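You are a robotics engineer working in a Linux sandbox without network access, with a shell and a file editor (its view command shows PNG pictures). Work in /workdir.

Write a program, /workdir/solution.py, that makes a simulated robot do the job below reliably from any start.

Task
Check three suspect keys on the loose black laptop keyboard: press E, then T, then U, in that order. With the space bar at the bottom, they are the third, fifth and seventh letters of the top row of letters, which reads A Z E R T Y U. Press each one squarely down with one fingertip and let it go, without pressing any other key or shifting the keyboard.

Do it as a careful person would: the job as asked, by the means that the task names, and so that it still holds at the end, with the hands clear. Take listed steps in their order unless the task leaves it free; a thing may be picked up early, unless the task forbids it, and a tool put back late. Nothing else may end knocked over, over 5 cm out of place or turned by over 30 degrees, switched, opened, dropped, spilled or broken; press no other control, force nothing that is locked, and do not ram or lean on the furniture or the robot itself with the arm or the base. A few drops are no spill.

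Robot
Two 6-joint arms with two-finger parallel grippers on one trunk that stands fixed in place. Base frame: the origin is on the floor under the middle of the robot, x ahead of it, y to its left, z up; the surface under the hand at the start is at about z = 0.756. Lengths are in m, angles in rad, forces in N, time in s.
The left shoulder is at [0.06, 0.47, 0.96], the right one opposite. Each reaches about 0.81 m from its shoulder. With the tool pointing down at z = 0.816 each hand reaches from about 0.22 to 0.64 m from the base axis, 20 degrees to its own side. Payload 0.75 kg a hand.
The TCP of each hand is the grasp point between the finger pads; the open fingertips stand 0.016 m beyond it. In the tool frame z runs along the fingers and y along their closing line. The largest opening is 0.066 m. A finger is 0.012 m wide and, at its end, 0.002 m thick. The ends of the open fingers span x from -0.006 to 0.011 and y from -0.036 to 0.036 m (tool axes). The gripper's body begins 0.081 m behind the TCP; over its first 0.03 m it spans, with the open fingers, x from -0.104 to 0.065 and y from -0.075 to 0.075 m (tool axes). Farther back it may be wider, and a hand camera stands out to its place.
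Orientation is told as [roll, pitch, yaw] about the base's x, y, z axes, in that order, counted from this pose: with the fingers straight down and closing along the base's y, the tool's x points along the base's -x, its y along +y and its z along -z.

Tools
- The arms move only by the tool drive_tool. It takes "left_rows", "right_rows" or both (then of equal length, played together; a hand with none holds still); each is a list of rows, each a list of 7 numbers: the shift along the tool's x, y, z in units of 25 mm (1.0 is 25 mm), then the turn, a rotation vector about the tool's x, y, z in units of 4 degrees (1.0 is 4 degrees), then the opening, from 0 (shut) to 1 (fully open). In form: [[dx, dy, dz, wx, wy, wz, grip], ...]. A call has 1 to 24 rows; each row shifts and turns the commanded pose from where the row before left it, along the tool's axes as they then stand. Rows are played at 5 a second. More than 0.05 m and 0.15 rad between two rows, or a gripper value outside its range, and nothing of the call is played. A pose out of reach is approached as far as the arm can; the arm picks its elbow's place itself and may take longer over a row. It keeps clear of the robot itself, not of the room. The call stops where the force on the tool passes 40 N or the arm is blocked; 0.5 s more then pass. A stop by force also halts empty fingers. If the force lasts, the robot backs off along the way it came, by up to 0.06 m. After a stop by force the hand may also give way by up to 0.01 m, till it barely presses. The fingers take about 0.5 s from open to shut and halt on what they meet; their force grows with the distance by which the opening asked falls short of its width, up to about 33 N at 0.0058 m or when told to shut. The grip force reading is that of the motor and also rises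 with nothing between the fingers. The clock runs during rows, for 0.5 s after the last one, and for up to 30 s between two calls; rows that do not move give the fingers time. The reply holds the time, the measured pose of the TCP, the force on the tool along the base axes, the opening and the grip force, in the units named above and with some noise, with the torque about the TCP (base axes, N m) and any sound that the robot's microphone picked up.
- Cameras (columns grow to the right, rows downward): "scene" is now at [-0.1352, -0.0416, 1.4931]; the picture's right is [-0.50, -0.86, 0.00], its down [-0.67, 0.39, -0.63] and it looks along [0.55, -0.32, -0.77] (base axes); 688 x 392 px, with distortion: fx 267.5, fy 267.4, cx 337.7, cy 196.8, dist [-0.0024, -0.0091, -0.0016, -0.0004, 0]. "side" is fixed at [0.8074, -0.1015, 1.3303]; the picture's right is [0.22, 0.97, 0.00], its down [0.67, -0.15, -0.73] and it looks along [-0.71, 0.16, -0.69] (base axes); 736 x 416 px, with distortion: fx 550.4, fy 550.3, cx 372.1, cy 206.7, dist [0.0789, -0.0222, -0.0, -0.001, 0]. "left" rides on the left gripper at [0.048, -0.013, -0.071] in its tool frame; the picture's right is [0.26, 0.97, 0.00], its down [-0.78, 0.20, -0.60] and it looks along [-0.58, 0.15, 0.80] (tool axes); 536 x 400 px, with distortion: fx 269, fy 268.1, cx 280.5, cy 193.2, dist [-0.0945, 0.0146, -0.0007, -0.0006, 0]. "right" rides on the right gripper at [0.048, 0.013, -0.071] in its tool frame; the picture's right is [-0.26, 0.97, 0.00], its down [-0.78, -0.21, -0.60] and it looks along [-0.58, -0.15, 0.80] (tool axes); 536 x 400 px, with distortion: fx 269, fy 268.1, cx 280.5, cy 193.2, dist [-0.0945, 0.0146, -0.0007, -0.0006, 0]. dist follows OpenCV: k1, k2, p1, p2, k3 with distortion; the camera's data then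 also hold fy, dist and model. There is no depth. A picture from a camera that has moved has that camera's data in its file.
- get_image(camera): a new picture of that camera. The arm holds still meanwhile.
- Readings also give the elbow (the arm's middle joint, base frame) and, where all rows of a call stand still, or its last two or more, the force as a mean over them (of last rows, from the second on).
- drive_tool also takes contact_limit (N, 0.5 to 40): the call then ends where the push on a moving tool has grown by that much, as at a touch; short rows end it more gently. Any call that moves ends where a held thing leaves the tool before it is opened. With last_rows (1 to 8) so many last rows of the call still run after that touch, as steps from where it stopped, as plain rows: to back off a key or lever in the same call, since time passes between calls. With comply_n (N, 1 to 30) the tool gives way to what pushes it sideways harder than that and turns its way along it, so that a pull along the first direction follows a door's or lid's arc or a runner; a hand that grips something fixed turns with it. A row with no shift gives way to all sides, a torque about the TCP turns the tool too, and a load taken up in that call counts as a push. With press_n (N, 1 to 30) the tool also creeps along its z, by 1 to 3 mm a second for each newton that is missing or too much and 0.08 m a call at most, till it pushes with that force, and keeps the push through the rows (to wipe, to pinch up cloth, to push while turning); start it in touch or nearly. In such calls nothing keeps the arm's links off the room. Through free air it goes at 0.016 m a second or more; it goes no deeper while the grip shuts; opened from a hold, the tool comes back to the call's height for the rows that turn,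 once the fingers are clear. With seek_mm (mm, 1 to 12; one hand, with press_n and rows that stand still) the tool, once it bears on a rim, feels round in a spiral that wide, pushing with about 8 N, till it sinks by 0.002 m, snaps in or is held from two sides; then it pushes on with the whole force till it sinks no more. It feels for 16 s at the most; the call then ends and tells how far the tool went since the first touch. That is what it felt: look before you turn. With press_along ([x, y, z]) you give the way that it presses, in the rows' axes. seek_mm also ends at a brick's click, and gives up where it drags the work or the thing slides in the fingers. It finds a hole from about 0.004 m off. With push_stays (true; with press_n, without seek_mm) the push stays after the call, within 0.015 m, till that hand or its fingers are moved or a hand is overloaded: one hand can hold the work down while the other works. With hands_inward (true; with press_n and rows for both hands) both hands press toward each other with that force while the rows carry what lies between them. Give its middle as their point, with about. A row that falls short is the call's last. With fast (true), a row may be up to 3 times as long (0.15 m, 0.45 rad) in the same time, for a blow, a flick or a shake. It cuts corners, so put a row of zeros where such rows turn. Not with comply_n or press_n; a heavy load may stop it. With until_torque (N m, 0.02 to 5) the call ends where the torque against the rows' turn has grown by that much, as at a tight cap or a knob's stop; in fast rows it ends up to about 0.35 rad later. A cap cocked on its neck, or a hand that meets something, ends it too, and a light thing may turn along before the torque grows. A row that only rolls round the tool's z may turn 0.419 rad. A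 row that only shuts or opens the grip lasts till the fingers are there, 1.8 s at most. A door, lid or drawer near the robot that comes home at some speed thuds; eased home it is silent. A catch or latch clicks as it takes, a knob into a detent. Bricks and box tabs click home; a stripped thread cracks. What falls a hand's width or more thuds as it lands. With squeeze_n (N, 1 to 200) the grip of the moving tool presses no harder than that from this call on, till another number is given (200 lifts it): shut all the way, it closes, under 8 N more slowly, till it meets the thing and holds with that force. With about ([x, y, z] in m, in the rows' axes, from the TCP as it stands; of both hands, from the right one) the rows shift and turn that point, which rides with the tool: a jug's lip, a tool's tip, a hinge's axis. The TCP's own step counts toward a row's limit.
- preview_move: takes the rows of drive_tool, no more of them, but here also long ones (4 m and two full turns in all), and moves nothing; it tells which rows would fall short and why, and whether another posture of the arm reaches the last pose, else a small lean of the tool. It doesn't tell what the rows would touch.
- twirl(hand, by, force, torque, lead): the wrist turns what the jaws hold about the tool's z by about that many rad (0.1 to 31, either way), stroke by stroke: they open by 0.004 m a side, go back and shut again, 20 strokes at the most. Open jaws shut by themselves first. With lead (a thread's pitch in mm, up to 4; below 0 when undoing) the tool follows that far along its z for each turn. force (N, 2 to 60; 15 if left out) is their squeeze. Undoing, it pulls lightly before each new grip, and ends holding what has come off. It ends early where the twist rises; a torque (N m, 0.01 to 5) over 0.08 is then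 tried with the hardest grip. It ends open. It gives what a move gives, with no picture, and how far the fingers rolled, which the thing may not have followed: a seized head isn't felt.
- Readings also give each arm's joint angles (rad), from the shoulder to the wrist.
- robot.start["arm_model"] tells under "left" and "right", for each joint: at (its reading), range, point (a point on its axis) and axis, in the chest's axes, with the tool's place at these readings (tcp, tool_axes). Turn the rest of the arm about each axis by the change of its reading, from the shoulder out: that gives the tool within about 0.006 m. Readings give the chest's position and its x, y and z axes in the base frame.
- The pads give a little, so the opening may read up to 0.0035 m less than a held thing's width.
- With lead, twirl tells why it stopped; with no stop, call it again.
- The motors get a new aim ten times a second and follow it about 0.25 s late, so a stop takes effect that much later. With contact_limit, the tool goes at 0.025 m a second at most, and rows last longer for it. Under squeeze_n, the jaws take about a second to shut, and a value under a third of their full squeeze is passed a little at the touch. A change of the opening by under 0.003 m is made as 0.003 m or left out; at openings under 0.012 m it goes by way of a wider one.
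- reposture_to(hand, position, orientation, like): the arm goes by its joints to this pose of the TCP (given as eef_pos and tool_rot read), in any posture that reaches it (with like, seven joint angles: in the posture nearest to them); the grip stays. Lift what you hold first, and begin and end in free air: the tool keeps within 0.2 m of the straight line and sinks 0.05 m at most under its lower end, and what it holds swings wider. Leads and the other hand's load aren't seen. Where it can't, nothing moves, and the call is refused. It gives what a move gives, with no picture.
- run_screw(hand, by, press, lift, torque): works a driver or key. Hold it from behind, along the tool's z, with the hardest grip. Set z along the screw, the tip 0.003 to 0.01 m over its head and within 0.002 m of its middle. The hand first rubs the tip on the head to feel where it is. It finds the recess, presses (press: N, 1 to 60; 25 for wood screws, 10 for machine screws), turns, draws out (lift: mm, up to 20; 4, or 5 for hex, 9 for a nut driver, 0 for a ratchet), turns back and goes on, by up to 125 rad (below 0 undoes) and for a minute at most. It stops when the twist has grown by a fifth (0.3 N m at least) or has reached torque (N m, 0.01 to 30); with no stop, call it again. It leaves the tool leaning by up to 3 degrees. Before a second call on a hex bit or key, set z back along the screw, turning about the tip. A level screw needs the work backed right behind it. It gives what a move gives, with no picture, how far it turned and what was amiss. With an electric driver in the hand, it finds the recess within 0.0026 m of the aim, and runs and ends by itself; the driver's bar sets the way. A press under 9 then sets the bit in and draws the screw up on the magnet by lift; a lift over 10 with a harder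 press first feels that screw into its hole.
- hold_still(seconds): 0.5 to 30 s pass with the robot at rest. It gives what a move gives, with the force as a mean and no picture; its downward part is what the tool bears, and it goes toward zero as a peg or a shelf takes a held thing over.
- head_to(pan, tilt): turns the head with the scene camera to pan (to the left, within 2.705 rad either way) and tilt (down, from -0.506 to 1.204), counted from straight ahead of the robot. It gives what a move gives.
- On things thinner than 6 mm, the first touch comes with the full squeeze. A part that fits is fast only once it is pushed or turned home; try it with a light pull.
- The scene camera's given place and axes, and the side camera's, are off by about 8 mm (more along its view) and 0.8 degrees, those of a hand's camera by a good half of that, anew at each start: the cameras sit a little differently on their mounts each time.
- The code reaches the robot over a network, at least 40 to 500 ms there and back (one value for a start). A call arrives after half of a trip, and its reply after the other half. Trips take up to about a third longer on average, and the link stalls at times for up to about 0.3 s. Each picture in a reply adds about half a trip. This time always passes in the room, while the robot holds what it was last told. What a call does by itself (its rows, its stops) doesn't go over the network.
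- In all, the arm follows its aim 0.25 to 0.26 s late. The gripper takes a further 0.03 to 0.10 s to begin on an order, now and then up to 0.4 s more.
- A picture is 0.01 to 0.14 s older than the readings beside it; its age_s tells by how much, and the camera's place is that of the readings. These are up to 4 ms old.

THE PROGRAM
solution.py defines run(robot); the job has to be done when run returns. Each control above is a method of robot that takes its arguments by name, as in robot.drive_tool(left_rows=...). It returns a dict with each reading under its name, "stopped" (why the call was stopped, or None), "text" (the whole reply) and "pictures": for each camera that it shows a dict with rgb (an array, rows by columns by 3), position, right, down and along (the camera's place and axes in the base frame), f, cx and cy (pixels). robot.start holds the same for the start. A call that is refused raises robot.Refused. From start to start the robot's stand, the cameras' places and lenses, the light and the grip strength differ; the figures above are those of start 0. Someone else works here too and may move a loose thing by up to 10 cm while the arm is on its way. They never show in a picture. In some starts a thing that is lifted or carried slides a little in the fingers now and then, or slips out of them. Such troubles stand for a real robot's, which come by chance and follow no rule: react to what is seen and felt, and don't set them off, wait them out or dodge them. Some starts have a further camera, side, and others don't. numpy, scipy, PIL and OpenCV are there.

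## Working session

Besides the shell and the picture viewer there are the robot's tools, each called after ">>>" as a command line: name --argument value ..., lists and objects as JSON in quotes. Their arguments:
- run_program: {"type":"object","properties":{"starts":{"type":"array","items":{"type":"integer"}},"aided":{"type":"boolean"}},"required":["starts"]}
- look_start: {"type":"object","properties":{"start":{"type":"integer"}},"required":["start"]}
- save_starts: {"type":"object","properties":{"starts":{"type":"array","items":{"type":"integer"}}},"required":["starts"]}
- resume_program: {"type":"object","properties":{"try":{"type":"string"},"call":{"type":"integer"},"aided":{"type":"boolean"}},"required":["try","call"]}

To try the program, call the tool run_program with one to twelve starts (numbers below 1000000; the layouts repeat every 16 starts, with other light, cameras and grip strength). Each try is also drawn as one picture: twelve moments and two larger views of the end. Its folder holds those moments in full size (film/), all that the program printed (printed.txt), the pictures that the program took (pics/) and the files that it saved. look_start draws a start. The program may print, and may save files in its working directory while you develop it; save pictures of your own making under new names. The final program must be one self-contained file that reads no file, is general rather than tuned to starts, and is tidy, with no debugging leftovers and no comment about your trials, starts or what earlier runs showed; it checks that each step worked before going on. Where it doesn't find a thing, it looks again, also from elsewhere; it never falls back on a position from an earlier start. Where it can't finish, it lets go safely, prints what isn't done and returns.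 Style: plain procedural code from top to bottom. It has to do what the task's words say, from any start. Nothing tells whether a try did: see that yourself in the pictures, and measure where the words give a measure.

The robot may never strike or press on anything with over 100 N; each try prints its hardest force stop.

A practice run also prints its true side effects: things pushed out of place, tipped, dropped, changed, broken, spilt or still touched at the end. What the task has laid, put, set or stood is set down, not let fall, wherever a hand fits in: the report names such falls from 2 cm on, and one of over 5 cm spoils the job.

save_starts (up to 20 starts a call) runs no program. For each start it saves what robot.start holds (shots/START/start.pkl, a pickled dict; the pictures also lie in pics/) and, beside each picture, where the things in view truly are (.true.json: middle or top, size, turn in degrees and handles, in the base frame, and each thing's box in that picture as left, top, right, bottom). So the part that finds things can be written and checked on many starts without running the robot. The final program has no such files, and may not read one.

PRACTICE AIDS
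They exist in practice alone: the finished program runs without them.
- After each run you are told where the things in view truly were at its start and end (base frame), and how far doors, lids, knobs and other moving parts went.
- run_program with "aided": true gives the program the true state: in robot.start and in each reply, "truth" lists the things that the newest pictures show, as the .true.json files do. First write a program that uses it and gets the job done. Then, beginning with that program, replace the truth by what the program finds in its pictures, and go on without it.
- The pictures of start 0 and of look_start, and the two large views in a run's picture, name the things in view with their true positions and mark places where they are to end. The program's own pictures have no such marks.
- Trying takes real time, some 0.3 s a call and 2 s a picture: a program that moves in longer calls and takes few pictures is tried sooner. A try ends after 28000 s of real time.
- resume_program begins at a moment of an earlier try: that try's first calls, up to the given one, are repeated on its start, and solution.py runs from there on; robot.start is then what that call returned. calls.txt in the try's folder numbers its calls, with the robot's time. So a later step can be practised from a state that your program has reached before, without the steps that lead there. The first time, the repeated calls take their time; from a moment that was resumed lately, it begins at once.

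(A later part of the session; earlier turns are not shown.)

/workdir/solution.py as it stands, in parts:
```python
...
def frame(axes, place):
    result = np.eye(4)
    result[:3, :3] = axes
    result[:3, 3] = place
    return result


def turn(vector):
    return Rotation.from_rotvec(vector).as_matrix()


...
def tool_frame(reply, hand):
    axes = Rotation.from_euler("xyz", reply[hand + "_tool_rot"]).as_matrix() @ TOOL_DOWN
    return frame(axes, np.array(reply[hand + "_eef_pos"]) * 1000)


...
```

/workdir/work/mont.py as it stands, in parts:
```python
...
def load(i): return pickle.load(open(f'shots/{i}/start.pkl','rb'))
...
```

```bash
cd /workdir
cat > work/jan.py <<'E'
import sys,pickle; sys.path.insert(0,'.')
from solution import *
np.set_printoptions(precision=1,suppress=True,linewidth=200)
J=[0,1,3,4,5,6]
def fk(model,q):
    T=np.eye(4)
    for j,a in zip(J,q):
        R=turn(np.array(model['axis'][j])/np.linalg.norm(model['axis'][j])*(a-model['at'][j]));p=np.array(model['point'][j])*1000+[0,0,960]
        T=T@frame(R,p-R@p)
    return T@frame(Rotation.from_matrix(np.array(model['tool_axes']).T).as_matrix(),np.array(model['tcp'])*1000+[0,0,960])
def err(A,B): return np.r_[B[:3,3]-A[:3,3],200*Rotation.from_matrix(B[:3,:3]@A[:3,:3].T).as_rotvec()]
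def jac(model,q):
    A=fk(model,q);return np.array([err(A,fk(model,q+1e-5*e))/1e-5 for e in np.eye(6)]).T
def ik(model,T,q):
    for _ in range(30):
        d=np.linalg.solve(jac(model,q),err(fk(model,q),T));q=q+d*min(1,.2/max(abs(d).max(),1e-9))
        if abs(d).max()<1e-6:break
    return q
if __name__=='__main__':
  L=pickle.load(open(sys.argv[1]+'/log.pkl','rb'));h=sys.argv[2];st=L[0][2];model=st['arm_model'][h]
  aim=tool_frame(st,h);q0=np.array(model['at'])[J];qc0=q0
  print([k for k in L[-1][2]], [k for n,_,r in L for k in r if 'hear' in k or 'sound' in k][:1])
  for n,k,r in L[1:]:
    if n!='drive_tool' or h+'_rows' not in k: continue
    for row in k[h+'_rows']: aim=aim@frame(turn(np.radians(np.array(row[3:6])*4)),np.array(row[:3])*25)
    q=np.array(r[h+'_joint angles'])[J];qc=ik(model,aim,q)
    Jm=jac(model,q);tau=Jm[:3].T@np.array(r[h+'_wrist_force'])/1000+Jm[3:].T@np.array(r[h+'_moment'])/200
    print('q',(q*1000).round().astype(int)[[1,2,4]],'dqc',((qc-qc0)*1000).round().astype(int),'dq',((q-q0)*1000).round().astype(int),'lag',((qc-q)*1000).round().astype(int),'tau',(tau*10).round().astype(int))
    q0,qc0=q,qc
E
python3 work/jan.py runs/005_start0 left
```

```text
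['stopped', 'text', 'clock', 'left_eef_pos', 'left_tool_rot', 'left_wrist_force', 'left_moment', 'left_gripper_width', 'left_finger_force', 'left_joint angles', 'left_elbow', 'right_eef_pos', 'right_tool_rot', 'right_wrist_force', 'right_moment', 'right_gripper_width', 'right_finger_force', 'right_joint angles', 'right_elbow', "left joints allow a turn about the tool's z of", 'chest position', 'chest axes', 'head pan, tilt', 'pictures'] ['heard']
q [ 866  546 1515] dqc [  11  429 -814    2  164  786] dq [   8  436 -848    4  186  782] lag [  3  -7  33  -3 -22   4] tau [ 0 41 67  1 60 -1]
q [ 874  742 1312] dqc [  15   15  179    0 -194    0] dq [  16    8  196   -5 -203    7] lag [  2   0  16   2 -12  -3] tau [ -1 -26 -23  -2  -9   0]
q [ 892  859 1171] dqc [   0   33  105    0 -138    0] dq [   0   18  117    2 -141   -2] lag [ 1 15  4  0 -9 -2] tau [  1 -35 -24  -1  -6   0]
q [ 937  915 1065] dqc [  -9   36   63   27 -107  -17] dq [  -4   45   56   21 -106  -11] lag [ -4   6  11   6 -10  -8] tau [  3 -20 -12   0   0  -1]
q [ 955  951 1007] dqc [ -3  19  38   2 -57  -5] dq [ -1  18  36   3 -58  -7] lag [-6  7 13  5 -9 -6] tau [  8 -37 -21   1  -2   0]
q [958 963 998] dqc [-1 -1  9  1 -8 -2] dq [-6  3 12  2 -9 -5] lag [-1  3 10  3 -8 -3] tau [  6 -34 -33   1 -14   0]
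q [ 958  949 1012] dqc [  2   1 -13  -1  12   3] dq [  4   0 -14  -2  14   5] lag [ -3   5  11   5 -10  -5] tau [  4 -22  -7   0   5   0]
q [ 963  951 1002] dqc [  0   8   1   0 -10   0] dq [  0   5   2   0 -10   0] lag [ -3   8  10   5 -10  -5] tau [ -2 -25 -13  -1   0   0]
q [967 951 998] dqc [ 0  4  1  0 -5  0] dq [ 0  4  0  0 -4  0] lag [ -3   8  11   5 -11  -5] tau [ -2 -29 -20  -1  -4   0]
q [972 951 993] dqc [ 0  4  0  0 -5  0] dq [ 0  5  0  0 -5  0] lag [ -3   7  11   5 -10  -6] tau [ -1 -26 -12  -1   2   0]
q [972 951 990] dqc [ 0  4  0  0 -5  0] dq [ 0  0  0  0 -3  0] lag [ -3  12  12   5 -12  -6] tau [  5 -30 -12   1   4   0]
q [972 951 988] dqc [ 0  4  0  0 -5  0] dq [ 0  0  0  0 -2  0] lag [ -3  16  12   5 -14  -6] tau [  1 -26   8  -1  21   0]
q [ 970  948 1042] dqc [  0 -56 -12  -1  68   2] dq [ 0 -2 -3  0 54  0] lag [ -3 -38   3   4   0  -3] tau [-1 46 25 -1  1  0]
q [1019  806 1058] dqc [  48   64 -125  -16    4   13] dq [  49   49 -142  -14   16   16] lag [ -4 -23  20   2 -12  -7] tau [  1 -25 -48   1 -34   1]
q [1025  777 1063] dqc [ -4  19 -13   1  -6  -5] dq [ -5   6 -29   0   5  -5] lag [ -3 -10  35   4 -22  -6] tau [  0 -26 -25  -1 -11   0]
q [1026  845 1005] dqc [  2  -4  54   0 -50   1] dq [  1   1  68   0 -58   0] lag [ -2 -15  22   4 -15  -5] tau [  3 -29 -45   0 -29   0]
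q [1026  805 1038] dqc [  1   5 -34   0  29   1] dq [  0   0 -40  -2  33   2] lag [ -1 -10  27   5 -18  -6] tau [  4 -25 -24   0 -10   0]
q [1026  815 1016] dqc [  0  13   3   0 -17   0] dq [  0   0  10   0 -22   0] lag [ -1   3  21   5 -13  -6] tau [  7 -32 -25   1  -9   0]
q [1030  817 1014] dqc [ 0  4  1  0 -5  0] dq [ 0  4  2  0 -2  0] lag [ -1   3  19   5 -15  -6] tau [  5 -28 -11   1   3   0]
q [1035  817 1009] dqc [ 0  4  1  0 -5  0] dq [ 0  5  0  0 -5 -2] lag [ -1   2  20   5 -15  -4] tau [  1 -32 -17   0   0   0]
q [1038  817 1005] dqc [ 0  4  0  0 -5  0] dq [ 0  3  0  0 -4  0] lag [ -1   3  20   5 -16  -4] tau [  9 -17   2   1  12   0]
q [1042  817 1004] dqc [ 0  4  0  0 -5  0] dq [ 0  4  0  2 -1  0] lag [ -1   3  21   3 -19  -5] tau [  6 -15   9   1  17   0]
q [1038  810 1061] dqc [  0 -53 -16  -1  69   1] dq [ 0 -4 -7  0 57  0] lag [ -1 -46  12   3  -7  -3] tau [ 0 51 26 -1  1  0]
q [1031  827  934] dqc [  41    5   22   -2 -134    2] dq [  40   -7   17   -3 -127    3] lag [ -1 -34  17   4 -14  -4] tau [ -3  -8 -54  -1 -46   0]
q [1031  771  967] dqc [ -2  21 -52   1  31  -2] dq [  0   0 -56   0  33   0] lag [ -3 -13  22   5 -17  -6] tau [  3 -10 -11   0  -5  -1]
q [1033  822  915] dqc [ -2   1  52   1 -53  -3] dq [ -3   2  51   1 -52  -3] lag [ -1 -14  23   5 -18  -6] tau [  3 -27 -40   0 -25   0]
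q [1033  826  915] dqc [ 2 -2  5 -1 -3  2] dq [ 3  0  4 -1  0  3] lag [ -3 -16  24   5 -21  -7] tau [6 0 4 1 6 0]
q [1033  826  904] dqc [ 0  6  1  0 -7  0] dq [  0   0   0   0 -11  -1] lag [ -3 -10  25   5 -17  -6] tau [  3 -29 -34   0 -18   0]
q [1033  827  902] dqc [ 0  4  1  0 -5  0] dq [ 0  0  1  0 -2  0] lag [ -3  -6  24   5 -20  -6] tau [  5 -20  -3   0   7   0]
q [1033  827  899] dqc [ 0  4  1  0 -5  0] dq [ 0  0  0  0 -3  0] lag [ -3  -2  25   5 -21  -6] tau [ 2 -1 22  0 23 -1]
q [1033  829  892] dqc [ 0  4  0  0 -5  0] dq [ 0  0  2  0 -7  0] lag [ -3   2  23   5 -19  -6] tau [  5 -23 -12   1   0   0]
q [1037  829  887] dqc [ 0  4  0  0 -5  0] dq [ 0  4  0  0 -5  0] lag [ -3   3  24   5 -18  -6] tau [  3 -35 -23   0  -6   0]
q [1031  827  946] dqc [  0 -54 -15  -1  68   1] dq [ 0 -6 -2  0 59  0] lag [ -3 -45  11   5  -9  -5] tau [-1 49 24 -1  1  0]
q [ 953  539 1292] dqc [   0  -67 -273   -2  340    5] dq [   0  -78 -288    0  346    0] lag [ -3 -34  26   2 -15   0] tau [ 1 43 38  1 21  0]
```

```bash
cd /workdir
python3 -c "
import pickle,cv2,numpy as np
L=pickle.load(open('runs/004_start9/log.pkl','rb'))
P=[list(r['pictures'].values())[0]['rgb'][60:280,100:460,::-1] for t,r in L if t.endswith('pic')]
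S=[L[0][1]['pictures'][h]['rgb'][60:280,100:460,::-1] for h in ('left','right')]
cv2.imwrite('work/c.png',np.vstack([np.hstack([S[0],P[1],P[4],P[7]]),np.hstack([S[1],P[10],P[13],P[16]])]))
L=pickle.load(open('runs/005_start0/log.pkl','rb'))
print([(k,v) for n,_,r in L for k,v in r.items() if 'hear' in k])
P=[list(r['pictures'].values())[0]['rgb'][:,:,::-1] for n,_,r in L if n=='get_image']
cv2.imwrite('work/d.png',np.hstack([P[0],P[6],P[10]]))
"
```

```text
[('heard', 'click'), ('heard', 'click'), ('heard', 'click')]
```

View /workdir/work/c.png

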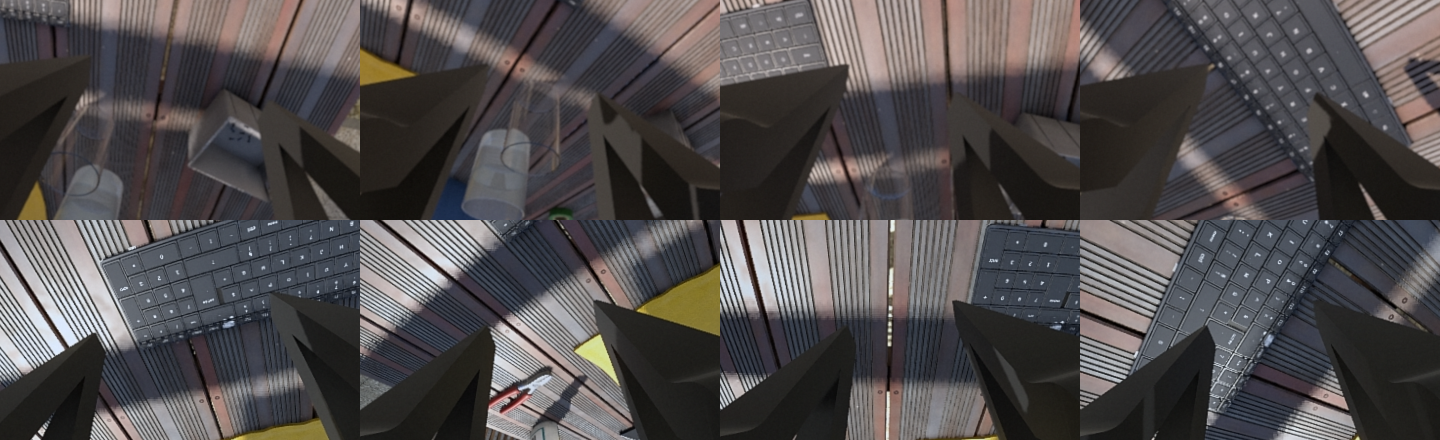

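View /workdir/work/d.png

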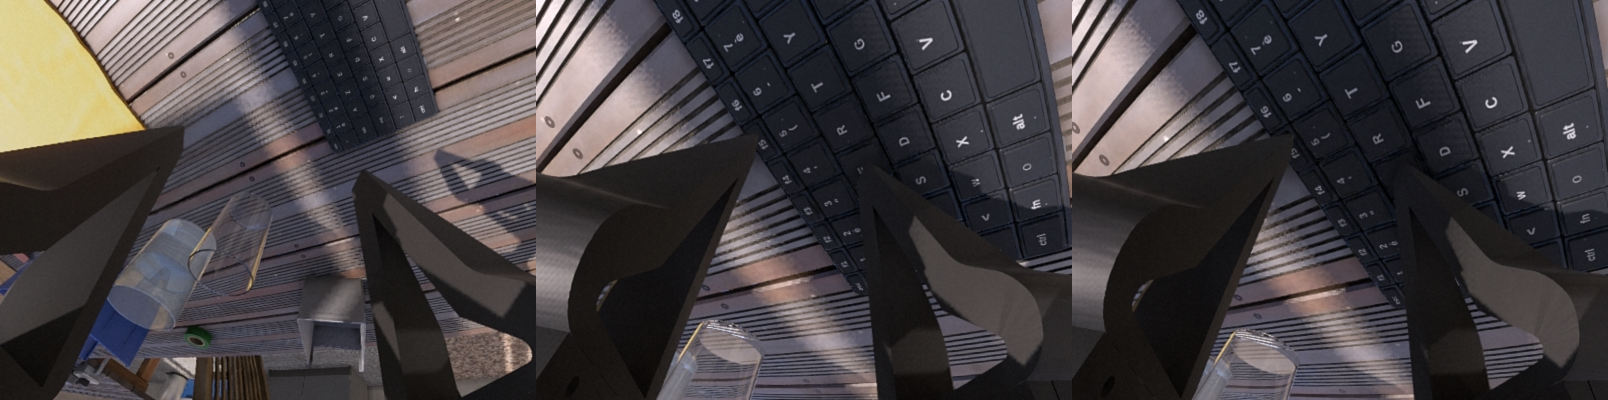

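```bash
cd /workdir && cat work/vision.py
```

```text
import cv2
import numpy as np
from scipy.ndimage import map_coordinates
from scipy.spatial import cKDTree
from scipy.spatial.transform import Rotation

# The keyboard's frame: origin on top of the E key, x along its row, y away from the space bar.
PITCH = 18.56
ROW = 18.85
LETTER_ROWS = (("AZERTYUIOP", -2.0, 0), ("QSDFGHJKLM", -1.75, -1), ("WXCVBN", -1.25, -2))
KEYS = {letter: np.array([(first + i) * PITCH, row * ROW, 0.0])
        for letters, first, row in LETTER_ROWS for i, letter in enumerate(letters)}
# The other legends, as (place along the row in key pitches, row).
OTHER_LEGENDS = (
    [(x, 0) for x in (-3.25, 8, 9, 10.4)] + [(x, -1) for x in (-3.13, 8.25, 9.25)]
    + [(x, -2) for x in (-3.37, -2.25, 9.63, 14.5)]
    + [(x, -3) for x in (-3.4, -2.28, -1.28, -0.28, 5.5, 6.5, 7.5, 8.5, 9.5, 10.5, 12, 13.5)]
    + [(x, row) for x in (11.5, 12.5, 13.5) for row in (-2, -1, 0, 1)]
    + [(4.75 + i, -1.86) for i in range(4)] + [(-3.5, 1.05)]
    + [(-2.5 + i, 1 + half) for i in range(12) for half in (-0.14, 0.14)]
    + [(-3.5 + i, 1.73) for i in range(19)])
LEGEND_OFFSET = np.array([-1.2, 1.3])
LEGENDS = np.vstack([[key[:2] for key in KEYS.values()],
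                     np.array(OTHER_LEGENDS) * [PITCH, ROW]]) + LEGEND_OFFSET
LEGEND_TREE = cKDTree(LEGENDS)


def frame(axes, place):
    result = np.eye(4)
    result[:3, :3] = axes
    result[:3, 3] = place
    return result


def turn(vector):
    return Rotation.from_rotvec(vector).as_matrix()


def place_in(where, points):
    return np.asarray(points) @ where[:3, :3].T + where[:3, 3]


def camera_frame(picture):
    axes = np.column_stack([picture["right"], picture["down"], picture["along"]])
    return frame(Rotation.from_matrix(axes).as_matrix(), np.array(picture["position"]) * 1000)


def project(picture, eye, points):
    """Pixels of points seen by a camera at the frame eye, and whether they are in the picture."""
    local = (points - eye[:3, 3]) @ eye[:3, :3]
    depth = np.maximum(local[..., 2], 1e-3)
    x, y = (np.clip(local[..., i] / depth, -1.8, 1.8) for i in (0, 1))
    k1, k2, p1, p2, k3 = picture.get("dist", np.zeros(5))
    r2 = x * x + y * y
    gain = 1 + r2 * (k1 + r2 * (k2 + r2 * k3))
    column = (x * gain + 2 * p1 * x * y + p2 * (r2 + 2 * x * x)) * picture["f"] + picture["cx"]
    row = (y * gain + 2 * p2 * x * y + p1 * (r2 + 2 * y * y)) * picture.get("fy", picture["f"]) + picture["cy"]
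    height, width = picture["rgb"].shape[:2]
    inside = (r2 < 3.2) & (column > 0) & (column < width - 1) & (row > 0) & (row < height - 1)
    return np.stack([column, row], axis=-1), inside


def grey_of(picture):
    return picture["rgb"].astype(np.float32).mean(axis=2)


def top_view(picture, eye, xs, ys):
    """The plane z = 0 as seen from straight above, and where the picture covers it."""
    x, y = np.meshgrid(xs, ys)
    pixels, inside = project(picture, eye, np.stack([x, y, np.zeros_like(x)], axis=-1))
    view = cv2.remap(grey_of(picture), pixels.astype(np.float32), None, cv2.INTER_CUBIC,
                     borderMode=cv2.BORDER_REPLICATE)
    return view, inside


def find_spots(picture, eye):
    """Small light marks with an even, darker surround on the plane z = 0."""
    height = eye[2, 3]
    step = np.clip(0.35 * height / picture["f"], 0.5, 0.9)
    ahead = eye[:2, 2] / max(-eye[2, 2], 0.6)
    middle, radius = eye[:2, 3] + 0.8 * height * ahead, min(1.6 * height, 900)
    xs, ys = (np.arange(m - radius, m + radius, step) for m in middle)
    view, inside = top_view(picture, eye, xs, ys)
    smooth = cv2.GaussianBlur(view, (0, 0), 2.4)
    ground = cv2.medianBlur(np.clip(view, 0, 255).astype(np.uint8), 23).astype(np.float32)
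    ring = cv2.dilate(smooth, cv2.circle(np.zeros((21, 21), np.uint8), (10, 10), 10, 1))
    rise = smooth - ground
    inside = cv2.erode(inside.astype(np.uint8), np.ones((11, 11)), borderValue=0) > 0
    peaks = inside & (smooth == cv2.dilate(smooth, np.ones((7, 7))))
    rows, columns = np.nonzero(peaks & (rise > 0.08 * ground + 1.5) & (ring - ground < 0.6 * rise))
    dy, dx = np.mgrid[-5:6, -5:6].reshape(2, -1)
    level = (ground + 0.3 * rise)[rows, columns]
    mass = np.maximum(smooth[rows[:, None] + dy, columns[:, None] + dx] - level[:, None], 0)
    mass /= mass.sum(axis=1, keepdims=True)
    return np.column_stack([xs[columns] + step * mass @ dx, ys[rows] + step * mass @ dy, np.zeros(len(rows))])


def cast(eye, rays):
    """Where rays, given in the camera's axes, meet the plane z = 0."""
    ways = rays @ eye[:3, :3].T
    return eye[:3, 3] - ways * eye[2, 3] / np.minimum(ways[:, 2:], -1e-6)


def fit_legends(eye, rays, seed, radii):
    """Move the camera's frame till its rays meet the legends, within growing circles about seed."""
    eye, moved = eye.copy(), np.zeros(6)
    stiffness = np.array([0, 0, 1 / 25, 1 / 0.06, 1 / 0.06, 0]) ** 2 * 0.3 + 1e-6
    for radius, slack in radii:
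        spots = cast(eye, rays)
        spots = spots[np.linalg.norm(spots[:, :2] - seed, axis=1) < radius]
        gap, nearest = LEGEND_TREE.query(spots[:, :2])
        weight = np.repeat(np.exp(-0.5 * (gap / slack) ** 2), 2)
        arm = spots - eye[:3, 3]
        slide = np.eye(3)[:2] - (arm[:, :2] / arm[:, 2:])[:, :, None] * [0, 0, 1]
        jacobian = np.concatenate([slide, np.cross(arm[:, None], slide)], axis=2).reshape(-1, 6)
        miss = (LEGENDS[nearest] - spots[:, :2]).ravel()
        change = np.linalg.solve(jacobian.T * weight @ jacobian + np.diag(stiffness),
                                 jacobian.T @ (weight * miss) - stiffness * moved)
        moved += change
        eye = frame(turn(change[3:]) @ eye[:3, :3], eye[:3, 3] + change[:3])
    return eye


def legends_met(eye, rays, slack):
    """For each legend, how well a ray meets it, from 0 to 1."""
    gap = cKDTree(cast(eye, rays)[:, :2]).query(LEGENDS)[0]
    return np.exp(-0.5 * (gap / slack) ** 2)


def glyph(letter):
    """The letter's shape, on the grid that read_letters samples."""
    canvas = np.zeros((120, 120), np.uint8)
    cv2.putText(canvas, letter, (35, 85), cv2.FONT_HERSHEY_SIMPLEX, 2.0, 255, 8)
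    x, y, width, height = cv2.boundingRect(canvas)
    shape = cv2.resize(canvas[y:y + height, x:x + width].astype(np.float32),
                       (min(round(28 * width / height), 26), 22 if letter in "MW" else 28))
    middle = cv2.moments(shape)
    shift = np.array([[1, 0, 28 - middle["m10"] / middle["m00"]], [0, 1, 28 - middle["m01"] / middle["m00"]]])
    return cv2.GaussianBlur(cv2.warpAffine(shape, shift, (57, 57)), (0, 0), 3)[::-2, ::2]


def unit_rows(table):
    table = table - table.mean(axis=1, keepdims=True)
    return table / (np.linalg.norm(table, axis=1, keepdims=True) + 1e-6)


GLYPHS = unit_rows(np.array([glyph(letter).ravel() for letter in KEYS]))


def read_letters(picture, eye, rays):
    """How much more the marks on the letter keys look like their letters than like others."""
    spots = cast(eye, rays)[:, :2]
    gap, nearest = cKDTree(spots).query(LEGENDS[:len(KEYS)])
    grid = np.arange(-14, 15) / 4
    total = 0.0
    for index in np.flatnonzero(gap < 1.5):
        x, y = spots[nearest[index]]
        likeness = GLYPHS @ unit_rows(top_view(picture, eye, x + grid, y + grid)[0].reshape(1, -1))[0]
        total += likeness[index] - likeness.mean()
    return total


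def candidates(picture, guess):
    spots = find_spots(picture, guess)
    if len(spots) < 8:
        return [], None
    rays = (spots - guess[:3, 3]) @ guess[:3, :3]
    tree = cKDTree(spots)
    pairs = tree.query_pairs(1.25 * PITCH, output_type="ndarray")
    starts = []
    for i, j in np.vstack([pairs, pairs[:, ::-1]]):
        gap, before = tree.query(2 * spots[i] - spots[j])
        along = (spots[j] - spots[before]) / 2
        if gap > 2.5 or np.linalg.norm(along) < 0.8 * PITCH:
            continue
        scale = PITCH / np.linalg.norm(along)
        axes = turn([0, 0, -np.arctan2(along[1], along[0])])
        near = ((spots[tree.query_ball_point(spots[i], 55)] - spots[i]) @ axes.T * scale)[:, :2]
        gaps = LEGEND_TREE.query(LEGENDS[:len(KEYS), None] + near)[0]
        scores = np.exp(-0.5 * (gaps / 2) ** 2).sum(axis=1) - 0.3 * len(near)
        above = axes @ (guess[:3, 3] - spots[i]) * scale
        starts += [(scores[k], frame(axes @ guess[:3, :3], above + [*LEGENDS[k], 0]), LEGENDS[k])
                   for k in np.argsort(-scores)[:10]]
    starts.sort(key=lambda start: -start[0])
    slack = np.clip(0.6 * guess[2, 3] / picture["f"], 0.9, 1.6)
    found = []
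    for _, eye, seed in starts[:120]:
        eye = fit_legends(eye, rays, seed, ((55, 2.5), (55, 2)))
        if any(np.linalg.norm(cast(other, (np.array([[*seed, 0]]) - eye[:3, 3]) @ eye[:3, :3])[0, :2] - seed) < 4
               and other[:3, 0] @ eye[:3, 0] > 0.98 for _, other in found):
            continue
        eye = fit_legends(eye, rays, seed, ((90, 2), (150, 2), (400, 2), (400, slack), (400, slack)))
        found.append((legends_met(eye, rays, slack).sum(), eye))
    found.sort(key=lambda fit: -fit[0])
    return found, rays
```

```bash
cd /workdir && cat work/motion.py && cat work/devtail.py && cat work/jan.py && ls -la work runs
```

```text
# The fingers, in the tool's frame.
TIP_DEPTH = 16.0
TIP_NEAR, TIP_FAR, TIP_THICKNESS = 8.7, -1.2, 2.0
OUTER_EDGE = np.array([0.2, 0.435, -1.0])
FAR_EDGE = np.array([-0.354, 0.098, -1.0])
HANDS = ("left", "right")
UP = np.array([0.0, 0.0, 1.0])
TOOL_DOWN = np.diag([-1.0, 1.0, -1.0])
GRIP = 0.6
OPENING = 66 * GRIP
WRIST_TO_TCP = 200.0
WRIST_REACH = 580.0


def finger_outline(width):
    """Points on the two fingers' outlines, and for each a point just beside the finger."""
    lengths = np.linspace(1.5, 27, 16)[:, None]
    across = np.linspace(TIP_NEAR - 1, TIP_FAR + 1, 6)[:, None]
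    points = np.vstack([[TIP_NEAR, TIP_THICKNESS, TIP_DEPTH] + lengths * OUTER_EDGE,
                        [0, 0, TIP_DEPTH] + across * [1, 0, 0],
                        [TIP_FAR, 0, TIP_DEPTH] + lengths * FAR_EDGE]) + [0, width / 2, 0]
    ways = np.vstack([np.tile(-OUTER_EDGE, (16, 1)), np.tile([-1, 0, 0], (6, 1)), np.tile(FAR_EDGE, (16, 1))])
    mirror = [1, -1, 1]
    return np.vstack([points, points * mirror]), np.vstack([ways, -ways * mirror])


def outline_contrast(picture, width, mount, shifts, blur):
    """For each shift of the camera, how much darker each outline point is inside than outside."""
    points, ways = finger_outline(width)
    tangent = project(picture, mount, points + 0.1 * ways)[0] - project(picture, mount, points)[0]
    normal = tangent[:, ::-1] * [-1, 1] / np.linalg.norm(tangent, axis=1, keepdims=True) * 1.4 * blur
    pixels = project(picture, mount, points - shifts[:, None])[0]
    image = np.sqrt(cv2.GaussianBlur(grey_of(picture), (0, 0), blur) + 10)
    outside, inside = (map_coordinates(image, np.moveaxis((pixels + side * normal)[..., ::-1], -1, 0),
                                       order=1, mode="nearest") for side in (1, -1))
    return np.tanh((outside - inside) / 1.5)


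def find_mount(shots, nominal):
    best = np.zeros(3)
    for span, step, blur in ((10, 1.0, 1.5), (1.5, 0.25, 0.7)):
        ticks = np.arange(-span, span + step / 2, step)
        shifts = best + np.stack(np.meshgrid(ticks, ticks, ticks), axis=-1).reshape(-1, 3)
        contrast = np.mean([outline_contrast(picture, width, nominal, shifts, blur) for picture, width in shots], axis=0)
        index = contrast.mean(axis=1).argmax()
        best = shifts[index]
    clarity = min(part.mean() for finger in np.split(contrast[index], 2) for part in (finger[:16], finger[16:]))
    return frame(nominal[:3, :3], nominal[:3, 3] + best), clarity


def tool_frame(reply, hand):
    axes = Rotation.from_euler("xyz", reply[hand + "_tool_rot"]).as_matrix() @ TOOL_DOWN
    return frame(axes, np.array(reply[hand + "_eef_pos"]) * 1000)


def make_arm(start, hand):
    tool = tool_frame(start, hand)
    nominal = np.linalg.inv(tool) @ camera_frame(start["pictures"][hand])
    chest = np.array(start["chest position"])
    return {"hand": hand, "aim": tool, "reply": start, "nominal": nominal, "mount": nominal, "grip": 1.0,
            "shoulder": (chest + start["arm_model"][hand]["point"][1]) * 1000,
            "shots": [(start["pictures"][hand], start[hand + "_gripper_width"] * 1000)]}


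def drive(robot, arm, goals, step=25.0):
    rows, at = [], arm["aim"]
    for goal in goals:
        shift = goal[:3, 3] - at[:3, 3]
        twist = Rotation.from_matrix(at[:3, :3].T @ goal[:3, :3]).as_rotvec()
        count = int(max(1, np.ceil(np.linalg.norm(shift) / step), np.ceil(np.linalg.norm(twist) / 0.1)))
        for i in range(count):
            axes = at[:3, :3] @ turn(twist * i / count)
            rows.append([*(shift @ axes / count / 25), *(np.degrees(twist) / count / 4), arm["grip"]])
        at = goal
    rows = np.array(rows).tolist()
    for i in range(0, len(rows), 24):
        arm["reply"] = robot.drive_tool(**{arm["hand"] + "_rows": rows[i:i + 24]})
        if arm["reply"]["stopped"]:
            arm["aim"] = tool_frame(arm["reply"], arm["hand"])
            raise RuntimeError(arm["reply"]["stopped"])
    arm["aim"] = at


def shifted(pose, shift):
    return frame(pose[:3, :3], pose[:3, 3] + shift)


def level(board):
    yaw = np.arctan2(board[1, 0], board[0, 0])
    return turn([0, 0, yaw])


def plan_press(arm, board, letter):
    key = place_in(board, KEYS[letter])
    outward = (key - arm["shoulder"]) * [1, 1, 0]
    outward /= np.linalg.norm(outward)
    sideways = np.cross(outward, UP)
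    side = 1 if sideways @ board[:3, 1] < 0 else -1
    tip = np.array([(TIP_NEAR + TIP_FAR) / 2, side * (OPENING + TIP_THICKNESS) / 2, TIP_DEPTH])
    for lean in np.radians(np.arange(12, 46)):
        along = np.sin(lean) * outward - np.cos(lean) * UP
        axes = np.column_stack([side * sideways, np.cross(along, side * sideways), along])
        wrist = key - axes @ (tip + [0, 0, WRIST_TO_TCP])
        if np.linalg.norm(wrist - arm["shoulder"]) < WRIST_REACH:
            break
    return {"lean": np.degrees(lean), "pose": frame(axes, key - axes @ tip), "tip": tip, "outward": outward, "sideways": sideways}


def look(robot, arm, board):
    hand = arm["hand"]
    picture = robot.get_image(camera=hand)["pictures"][hand]
    arm["shots"].append((picture, arm["reply"][hand + "_gripper_width"] * 1000))
    read = camera_frame(picture) @ np.linalg.inv(arm["nominal"])
    guess = np.linalg.inv(board) @ read @ arm["mount"]
    found, rays = candidates(picture, guess)
    eye = found[0][1]
    print("   look", [(round(s, 1), round(read_letters(picture, e, rays), 2)) for s, e in found[:3]])
    return eye, read


def run(robot):
    np.set_printoptions(precision=1, suppress=True, linewidth=200)
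    start = robot.start
    arms = {hand: make_arm(start, hand) for hand in HANDS}
    picture = start["pictures"]["scene"]
    found, _ = candidates(picture, shifted(camera_frame(picture), -765 * UP))
    board = camera_frame(picture) @ np.linalg.inv(found[0][1])
    board = frame(level(board), [*board[:2, 3], 765])
    arm = min(arms.values(), key=lambda a: np.linalg.norm(place_in(board, KEYS["T"]) - a["shoulder"]))
    for other in arms.values():
        if other is not arm:
            drive(robot, other, [frame(TOOL_DOWN, [300, 0.7 * other["shoulder"][1], 1030])])
    plan = plan_press(arm, board, "E")
    for height in (170, 110, 60):
        drive(robot, arm, [shifted(plan["pose"], height * UP)])
        eye, read = look(robot, arm, board)
        arm["mount"], clarity = find_mount(arm["shots"], arm["nominal"])
        board = read @ arm["mount"] @ np.linalg.inv(eye)
        print(height, "mount", (arm["mount"] - arm["nominal"])[:3, 3] .round(2).tolist(), round(clarity, 2), "board", board[:3, 3], np.degrees(Rotation.from_matrix(board[:3, :3]).as_rotvec()))
        plan = plan_press(arm, frame(level(board), board[:3, 3]), "E")
        arm["grip"] = GRIP

    def measure(tag):
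        nonlocal board
        eye, read = look(robot, arm, board)
        board = read @ arm["mount"] @ np.linalg.inv(eye)
        tool = eye @ np.linalg.inv(arm["mount"])
        tip = plan["tip"].copy()
        tip[1] = np.sign(tip[1]) * (arm["shots"][-1][1] + TIP_THICKNESS) / 2
        miss = place_in(tool, tip) - KEYS[letter]
        world = level(board) @ miss
        r = arm["reply"]
        print(tag, "miss", miss, "rad/tan", np.array([world @ plan["outward"], world @ plan["sideways"]]), "read-aim", (read - arm["aim"])[:3, 3], "board", board[:3, 3],
              "F", r[arm["hand"] + "_wrist_force"], "lean %.1f" % np.degrees(np.arccos(-tool[2, 2])), [l for l in r["text"].split("\n") if "sound" in l or "hear" in l])
        return world, miss
    for letter in "ETU":
        flat = frame(level(board), board[:3, 3])
        plan = plan_press(arm, flat, letter)
        print(letter, arm["hand"], "lean", plan["lean"])
        axes = board[:3, :3] @ flat[:3, :3].T @ plan["pose"][:3, :3]
        goal = frame(axes, place_in(flat, KEYS[letter]) - axes @ plan["tip"] + 22 * UP)
        for height in (7, 6, 6, 6):
            drive(robot, arm, [shifted(goal, 25 * UP + 8 * plan["outward"] + 8 * plan["sideways"]), shifted(goal, 12 * UP), goal], 6)
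            world, miss = measure("hover")
            if np.linalg.norm(miss[:2]) < 1.0 and miss[2] < 9:
                break
            goal = shifted(goal, height * UP - world)
        down = miss[2] - 2
        for i in range(5):
            drive(robot, arm, [shifted(arm["aim"], -down * UP)], 3)
            world, miss = measure("down")
            down = 2.5
        drive(robot, arm, [shifted(arm["aim"], 35 * UP)])
        measure("up")
    drive(robot, arm, [shifted(arm["aim"], 120 * UP)])


_run = run
def run(robot):
    import pickle
    log = [("start", {}, robot.start)]
    class Spy:
        start = robot.start
        Refused = robot.Refused
        def __getattr__(self, name):
            def call(**k):
                r = getattr(robot, name)(**k); log.append((name, k, r)); return r
            return call
    try:
        _run(Spy())
    finally:
        pickle.dump(log, open("log.pkl", "wb"))
import sys,pickle; sys.path.insert(0,'.')
from solution import *
np.set_printoptions(precision=1,suppress=True,linewidth=200)
J=[0,1,3,4,5,6]
def fk(model,q):
    T=np.eye(4)
    for j,a in zip(J,q):
        R=turn(np.array(model['axis'][j])/np.linalg.norm(model['axis'][j])*(a-model['at'][j]));p=np.array(model['point'][j])*1000+[0,0,960]
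        T=T@frame(R,p-R@p)
    return T@frame(Rotation.from_matrix(np.array(model['tool_axes']).T).as_matrix(),np.array(model['tcp'])*1000+[0,0,960])
def err(A,B): return np.r_[B[:3,3]-A[:3,3],200*Rotation.from_matrix(B[:3,:3]@A[:3,:3].T).as_rotvec()]
def jac(model,q):
    A=fk(model,q);return np.array([err(A,fk(model,q+1e-5*e))/1e-5 for e in np.eye(6)]).T
def ik(model,T,q):
    for _ in range(30):
        d=np.linalg.solve(jac(model,q),err(fk(model,q),T));q=q+d*min(1,.2/max(abs(d).max(),1e-9))
        if abs(d).max()<1e-6:break
    return q
if __name__=='__main__':
  L=pickle.load(open(sys.argv[1]+'/log.pkl','rb'));h=sys.argv[2];st=L[0][2];model=st['arm_model'][h]
  aim=tool_frame(st,h);q0=np.array(model['at'])[J];qc0=q0
  print([k for k in L[-1][2]], [k for n,_,r in L for k in r if 'hear' in k or 'sound' in k][:1])
  for n,k,r in L[1:]:
    if n!='drive_tool' or h+'_rows' not in k: continue
    for row in k[h+'_rows']: aim=aim@frame(turn(np.radians(np.array(row[3:6])*4)),np.array(row[:3])*25)
    q=np.array(r[h+'_joint angles'])[J];qc=ik(model,aim,q)
    Jm=jac(model,q);tau=Jm[:3].T@np.array(r[h+'_wrist_force'])/1000+Jm[3:].T@np.array(r[h+'_moment'])/200
    print('q',(q*1000).round().astype(int)[[1,2,4]],'dqc',((qc-qc0)*1000).round().astype(int),'dq',((q-q0)*1000).round().astype(int),'lag',((qc-q)*1000).round().astype(int),'tau',(tau*10).round().astype(int))
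    q0,qc0=q,qc
runs:
total 44
drwxr-xr-x 11 agent agent 4096 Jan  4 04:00 .
drwxr-xr-x  7 agent agent 4096 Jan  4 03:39 ..
drwxr-xr-x  4 agent agent 4096 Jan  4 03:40 002_start0
drwxr-xr-x  4 agent agent 4096 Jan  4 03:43 003_start6
drwxr-xr-x  4 agent agent 4096 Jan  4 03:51 004_start1
drwxr-xr-x  4 agent agent 4096 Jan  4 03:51 004_start10
drwxr-xr-x  4 agent agent 4096 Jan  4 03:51 004_start12
drwxr-xr-x  4 agent agent 4096 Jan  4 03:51 004_start3
drwxr-xr-x  4 agent agent 4096 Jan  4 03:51 004_start4
drwxr-xr-x  4 agent agent 4096 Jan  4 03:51 004_start9
drwxr-xr-x  4 agent agent 4096 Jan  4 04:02 005_start0

work:
total 40996
drwxr-xr-x 2 agent agent     4096 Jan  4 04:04 .
drwxr-xr-x 7 agent agent     4096 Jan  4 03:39 ..
-rw-r--r-- 1 agent agent  1172384 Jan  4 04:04 c.png
-rw-r--r-- 1 agent agent  1044856 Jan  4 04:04 d.png
-rw-r--r-- 1 agent agent      421 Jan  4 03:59 devtail.py
-rw-r--r-- 1 agent agent     2116 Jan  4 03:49 fing.pkl
-rw-r--r-- 1 agent agent     1525 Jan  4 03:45 fing.py
-rw-r--r-- 1 agent agent     4627 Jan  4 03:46 fing2.py
-rw-r--r-- 1 agent agent     1198 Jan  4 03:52 fing3.pkl
-rw-r--r-- 1 agent agent     3889 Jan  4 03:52 fing3.py
-rw-r--r-- 1 agent agent     1740 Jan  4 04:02 jan.py
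-rw-r--r-- 1 agent agent     7044 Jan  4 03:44 keys.pkl
-rw-r--r-- 1 agent agent     1750 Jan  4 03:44 keys.py
-rw-r--r-- 1 agent agent      997 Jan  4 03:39 lib0.py
-rw-r--r-- 1 agent agent  3347095 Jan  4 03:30 m_left_0.png
-rw-r--r-- 1 agent agent  3272060 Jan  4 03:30 m_left_1.png
-rw-r--r-- 1 agent agent  3388105 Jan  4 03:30 m_right_0.png
-rw-r--r-- 1 agent agent  3411240 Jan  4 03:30 m_right_1.png
-rw-r--r-- 1 agent agent  3668141 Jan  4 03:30 m_scene_0.png
-rw-r--r-- 1 agent agent  3442717 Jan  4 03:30 m_scene_1.png
-rw-r--r-- 1 agent agent  3748144 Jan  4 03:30 m_side_0.png
-rw-r--r-- 1 agent agent  3767769 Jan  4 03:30 m_side_1.png
-rw-r--r-- 1 agent agent     1305 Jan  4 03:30 mont.py
-rw-r--r-- 1 agent agent     8529 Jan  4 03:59 motion.py
-rw-r--r-- 1 agent agent     3546 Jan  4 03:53 ortho.py
-rw-r--r-- 1 agent agent 11589102 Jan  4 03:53 poses6.pkl
-rw-r--r-- 1 agent agent      920 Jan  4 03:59 tm.py
-rw-r--r-- 1 agent agent      891 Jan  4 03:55 tv.py
-rw-r--r-- 1 agent agent     9050 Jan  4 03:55 vision.py
```

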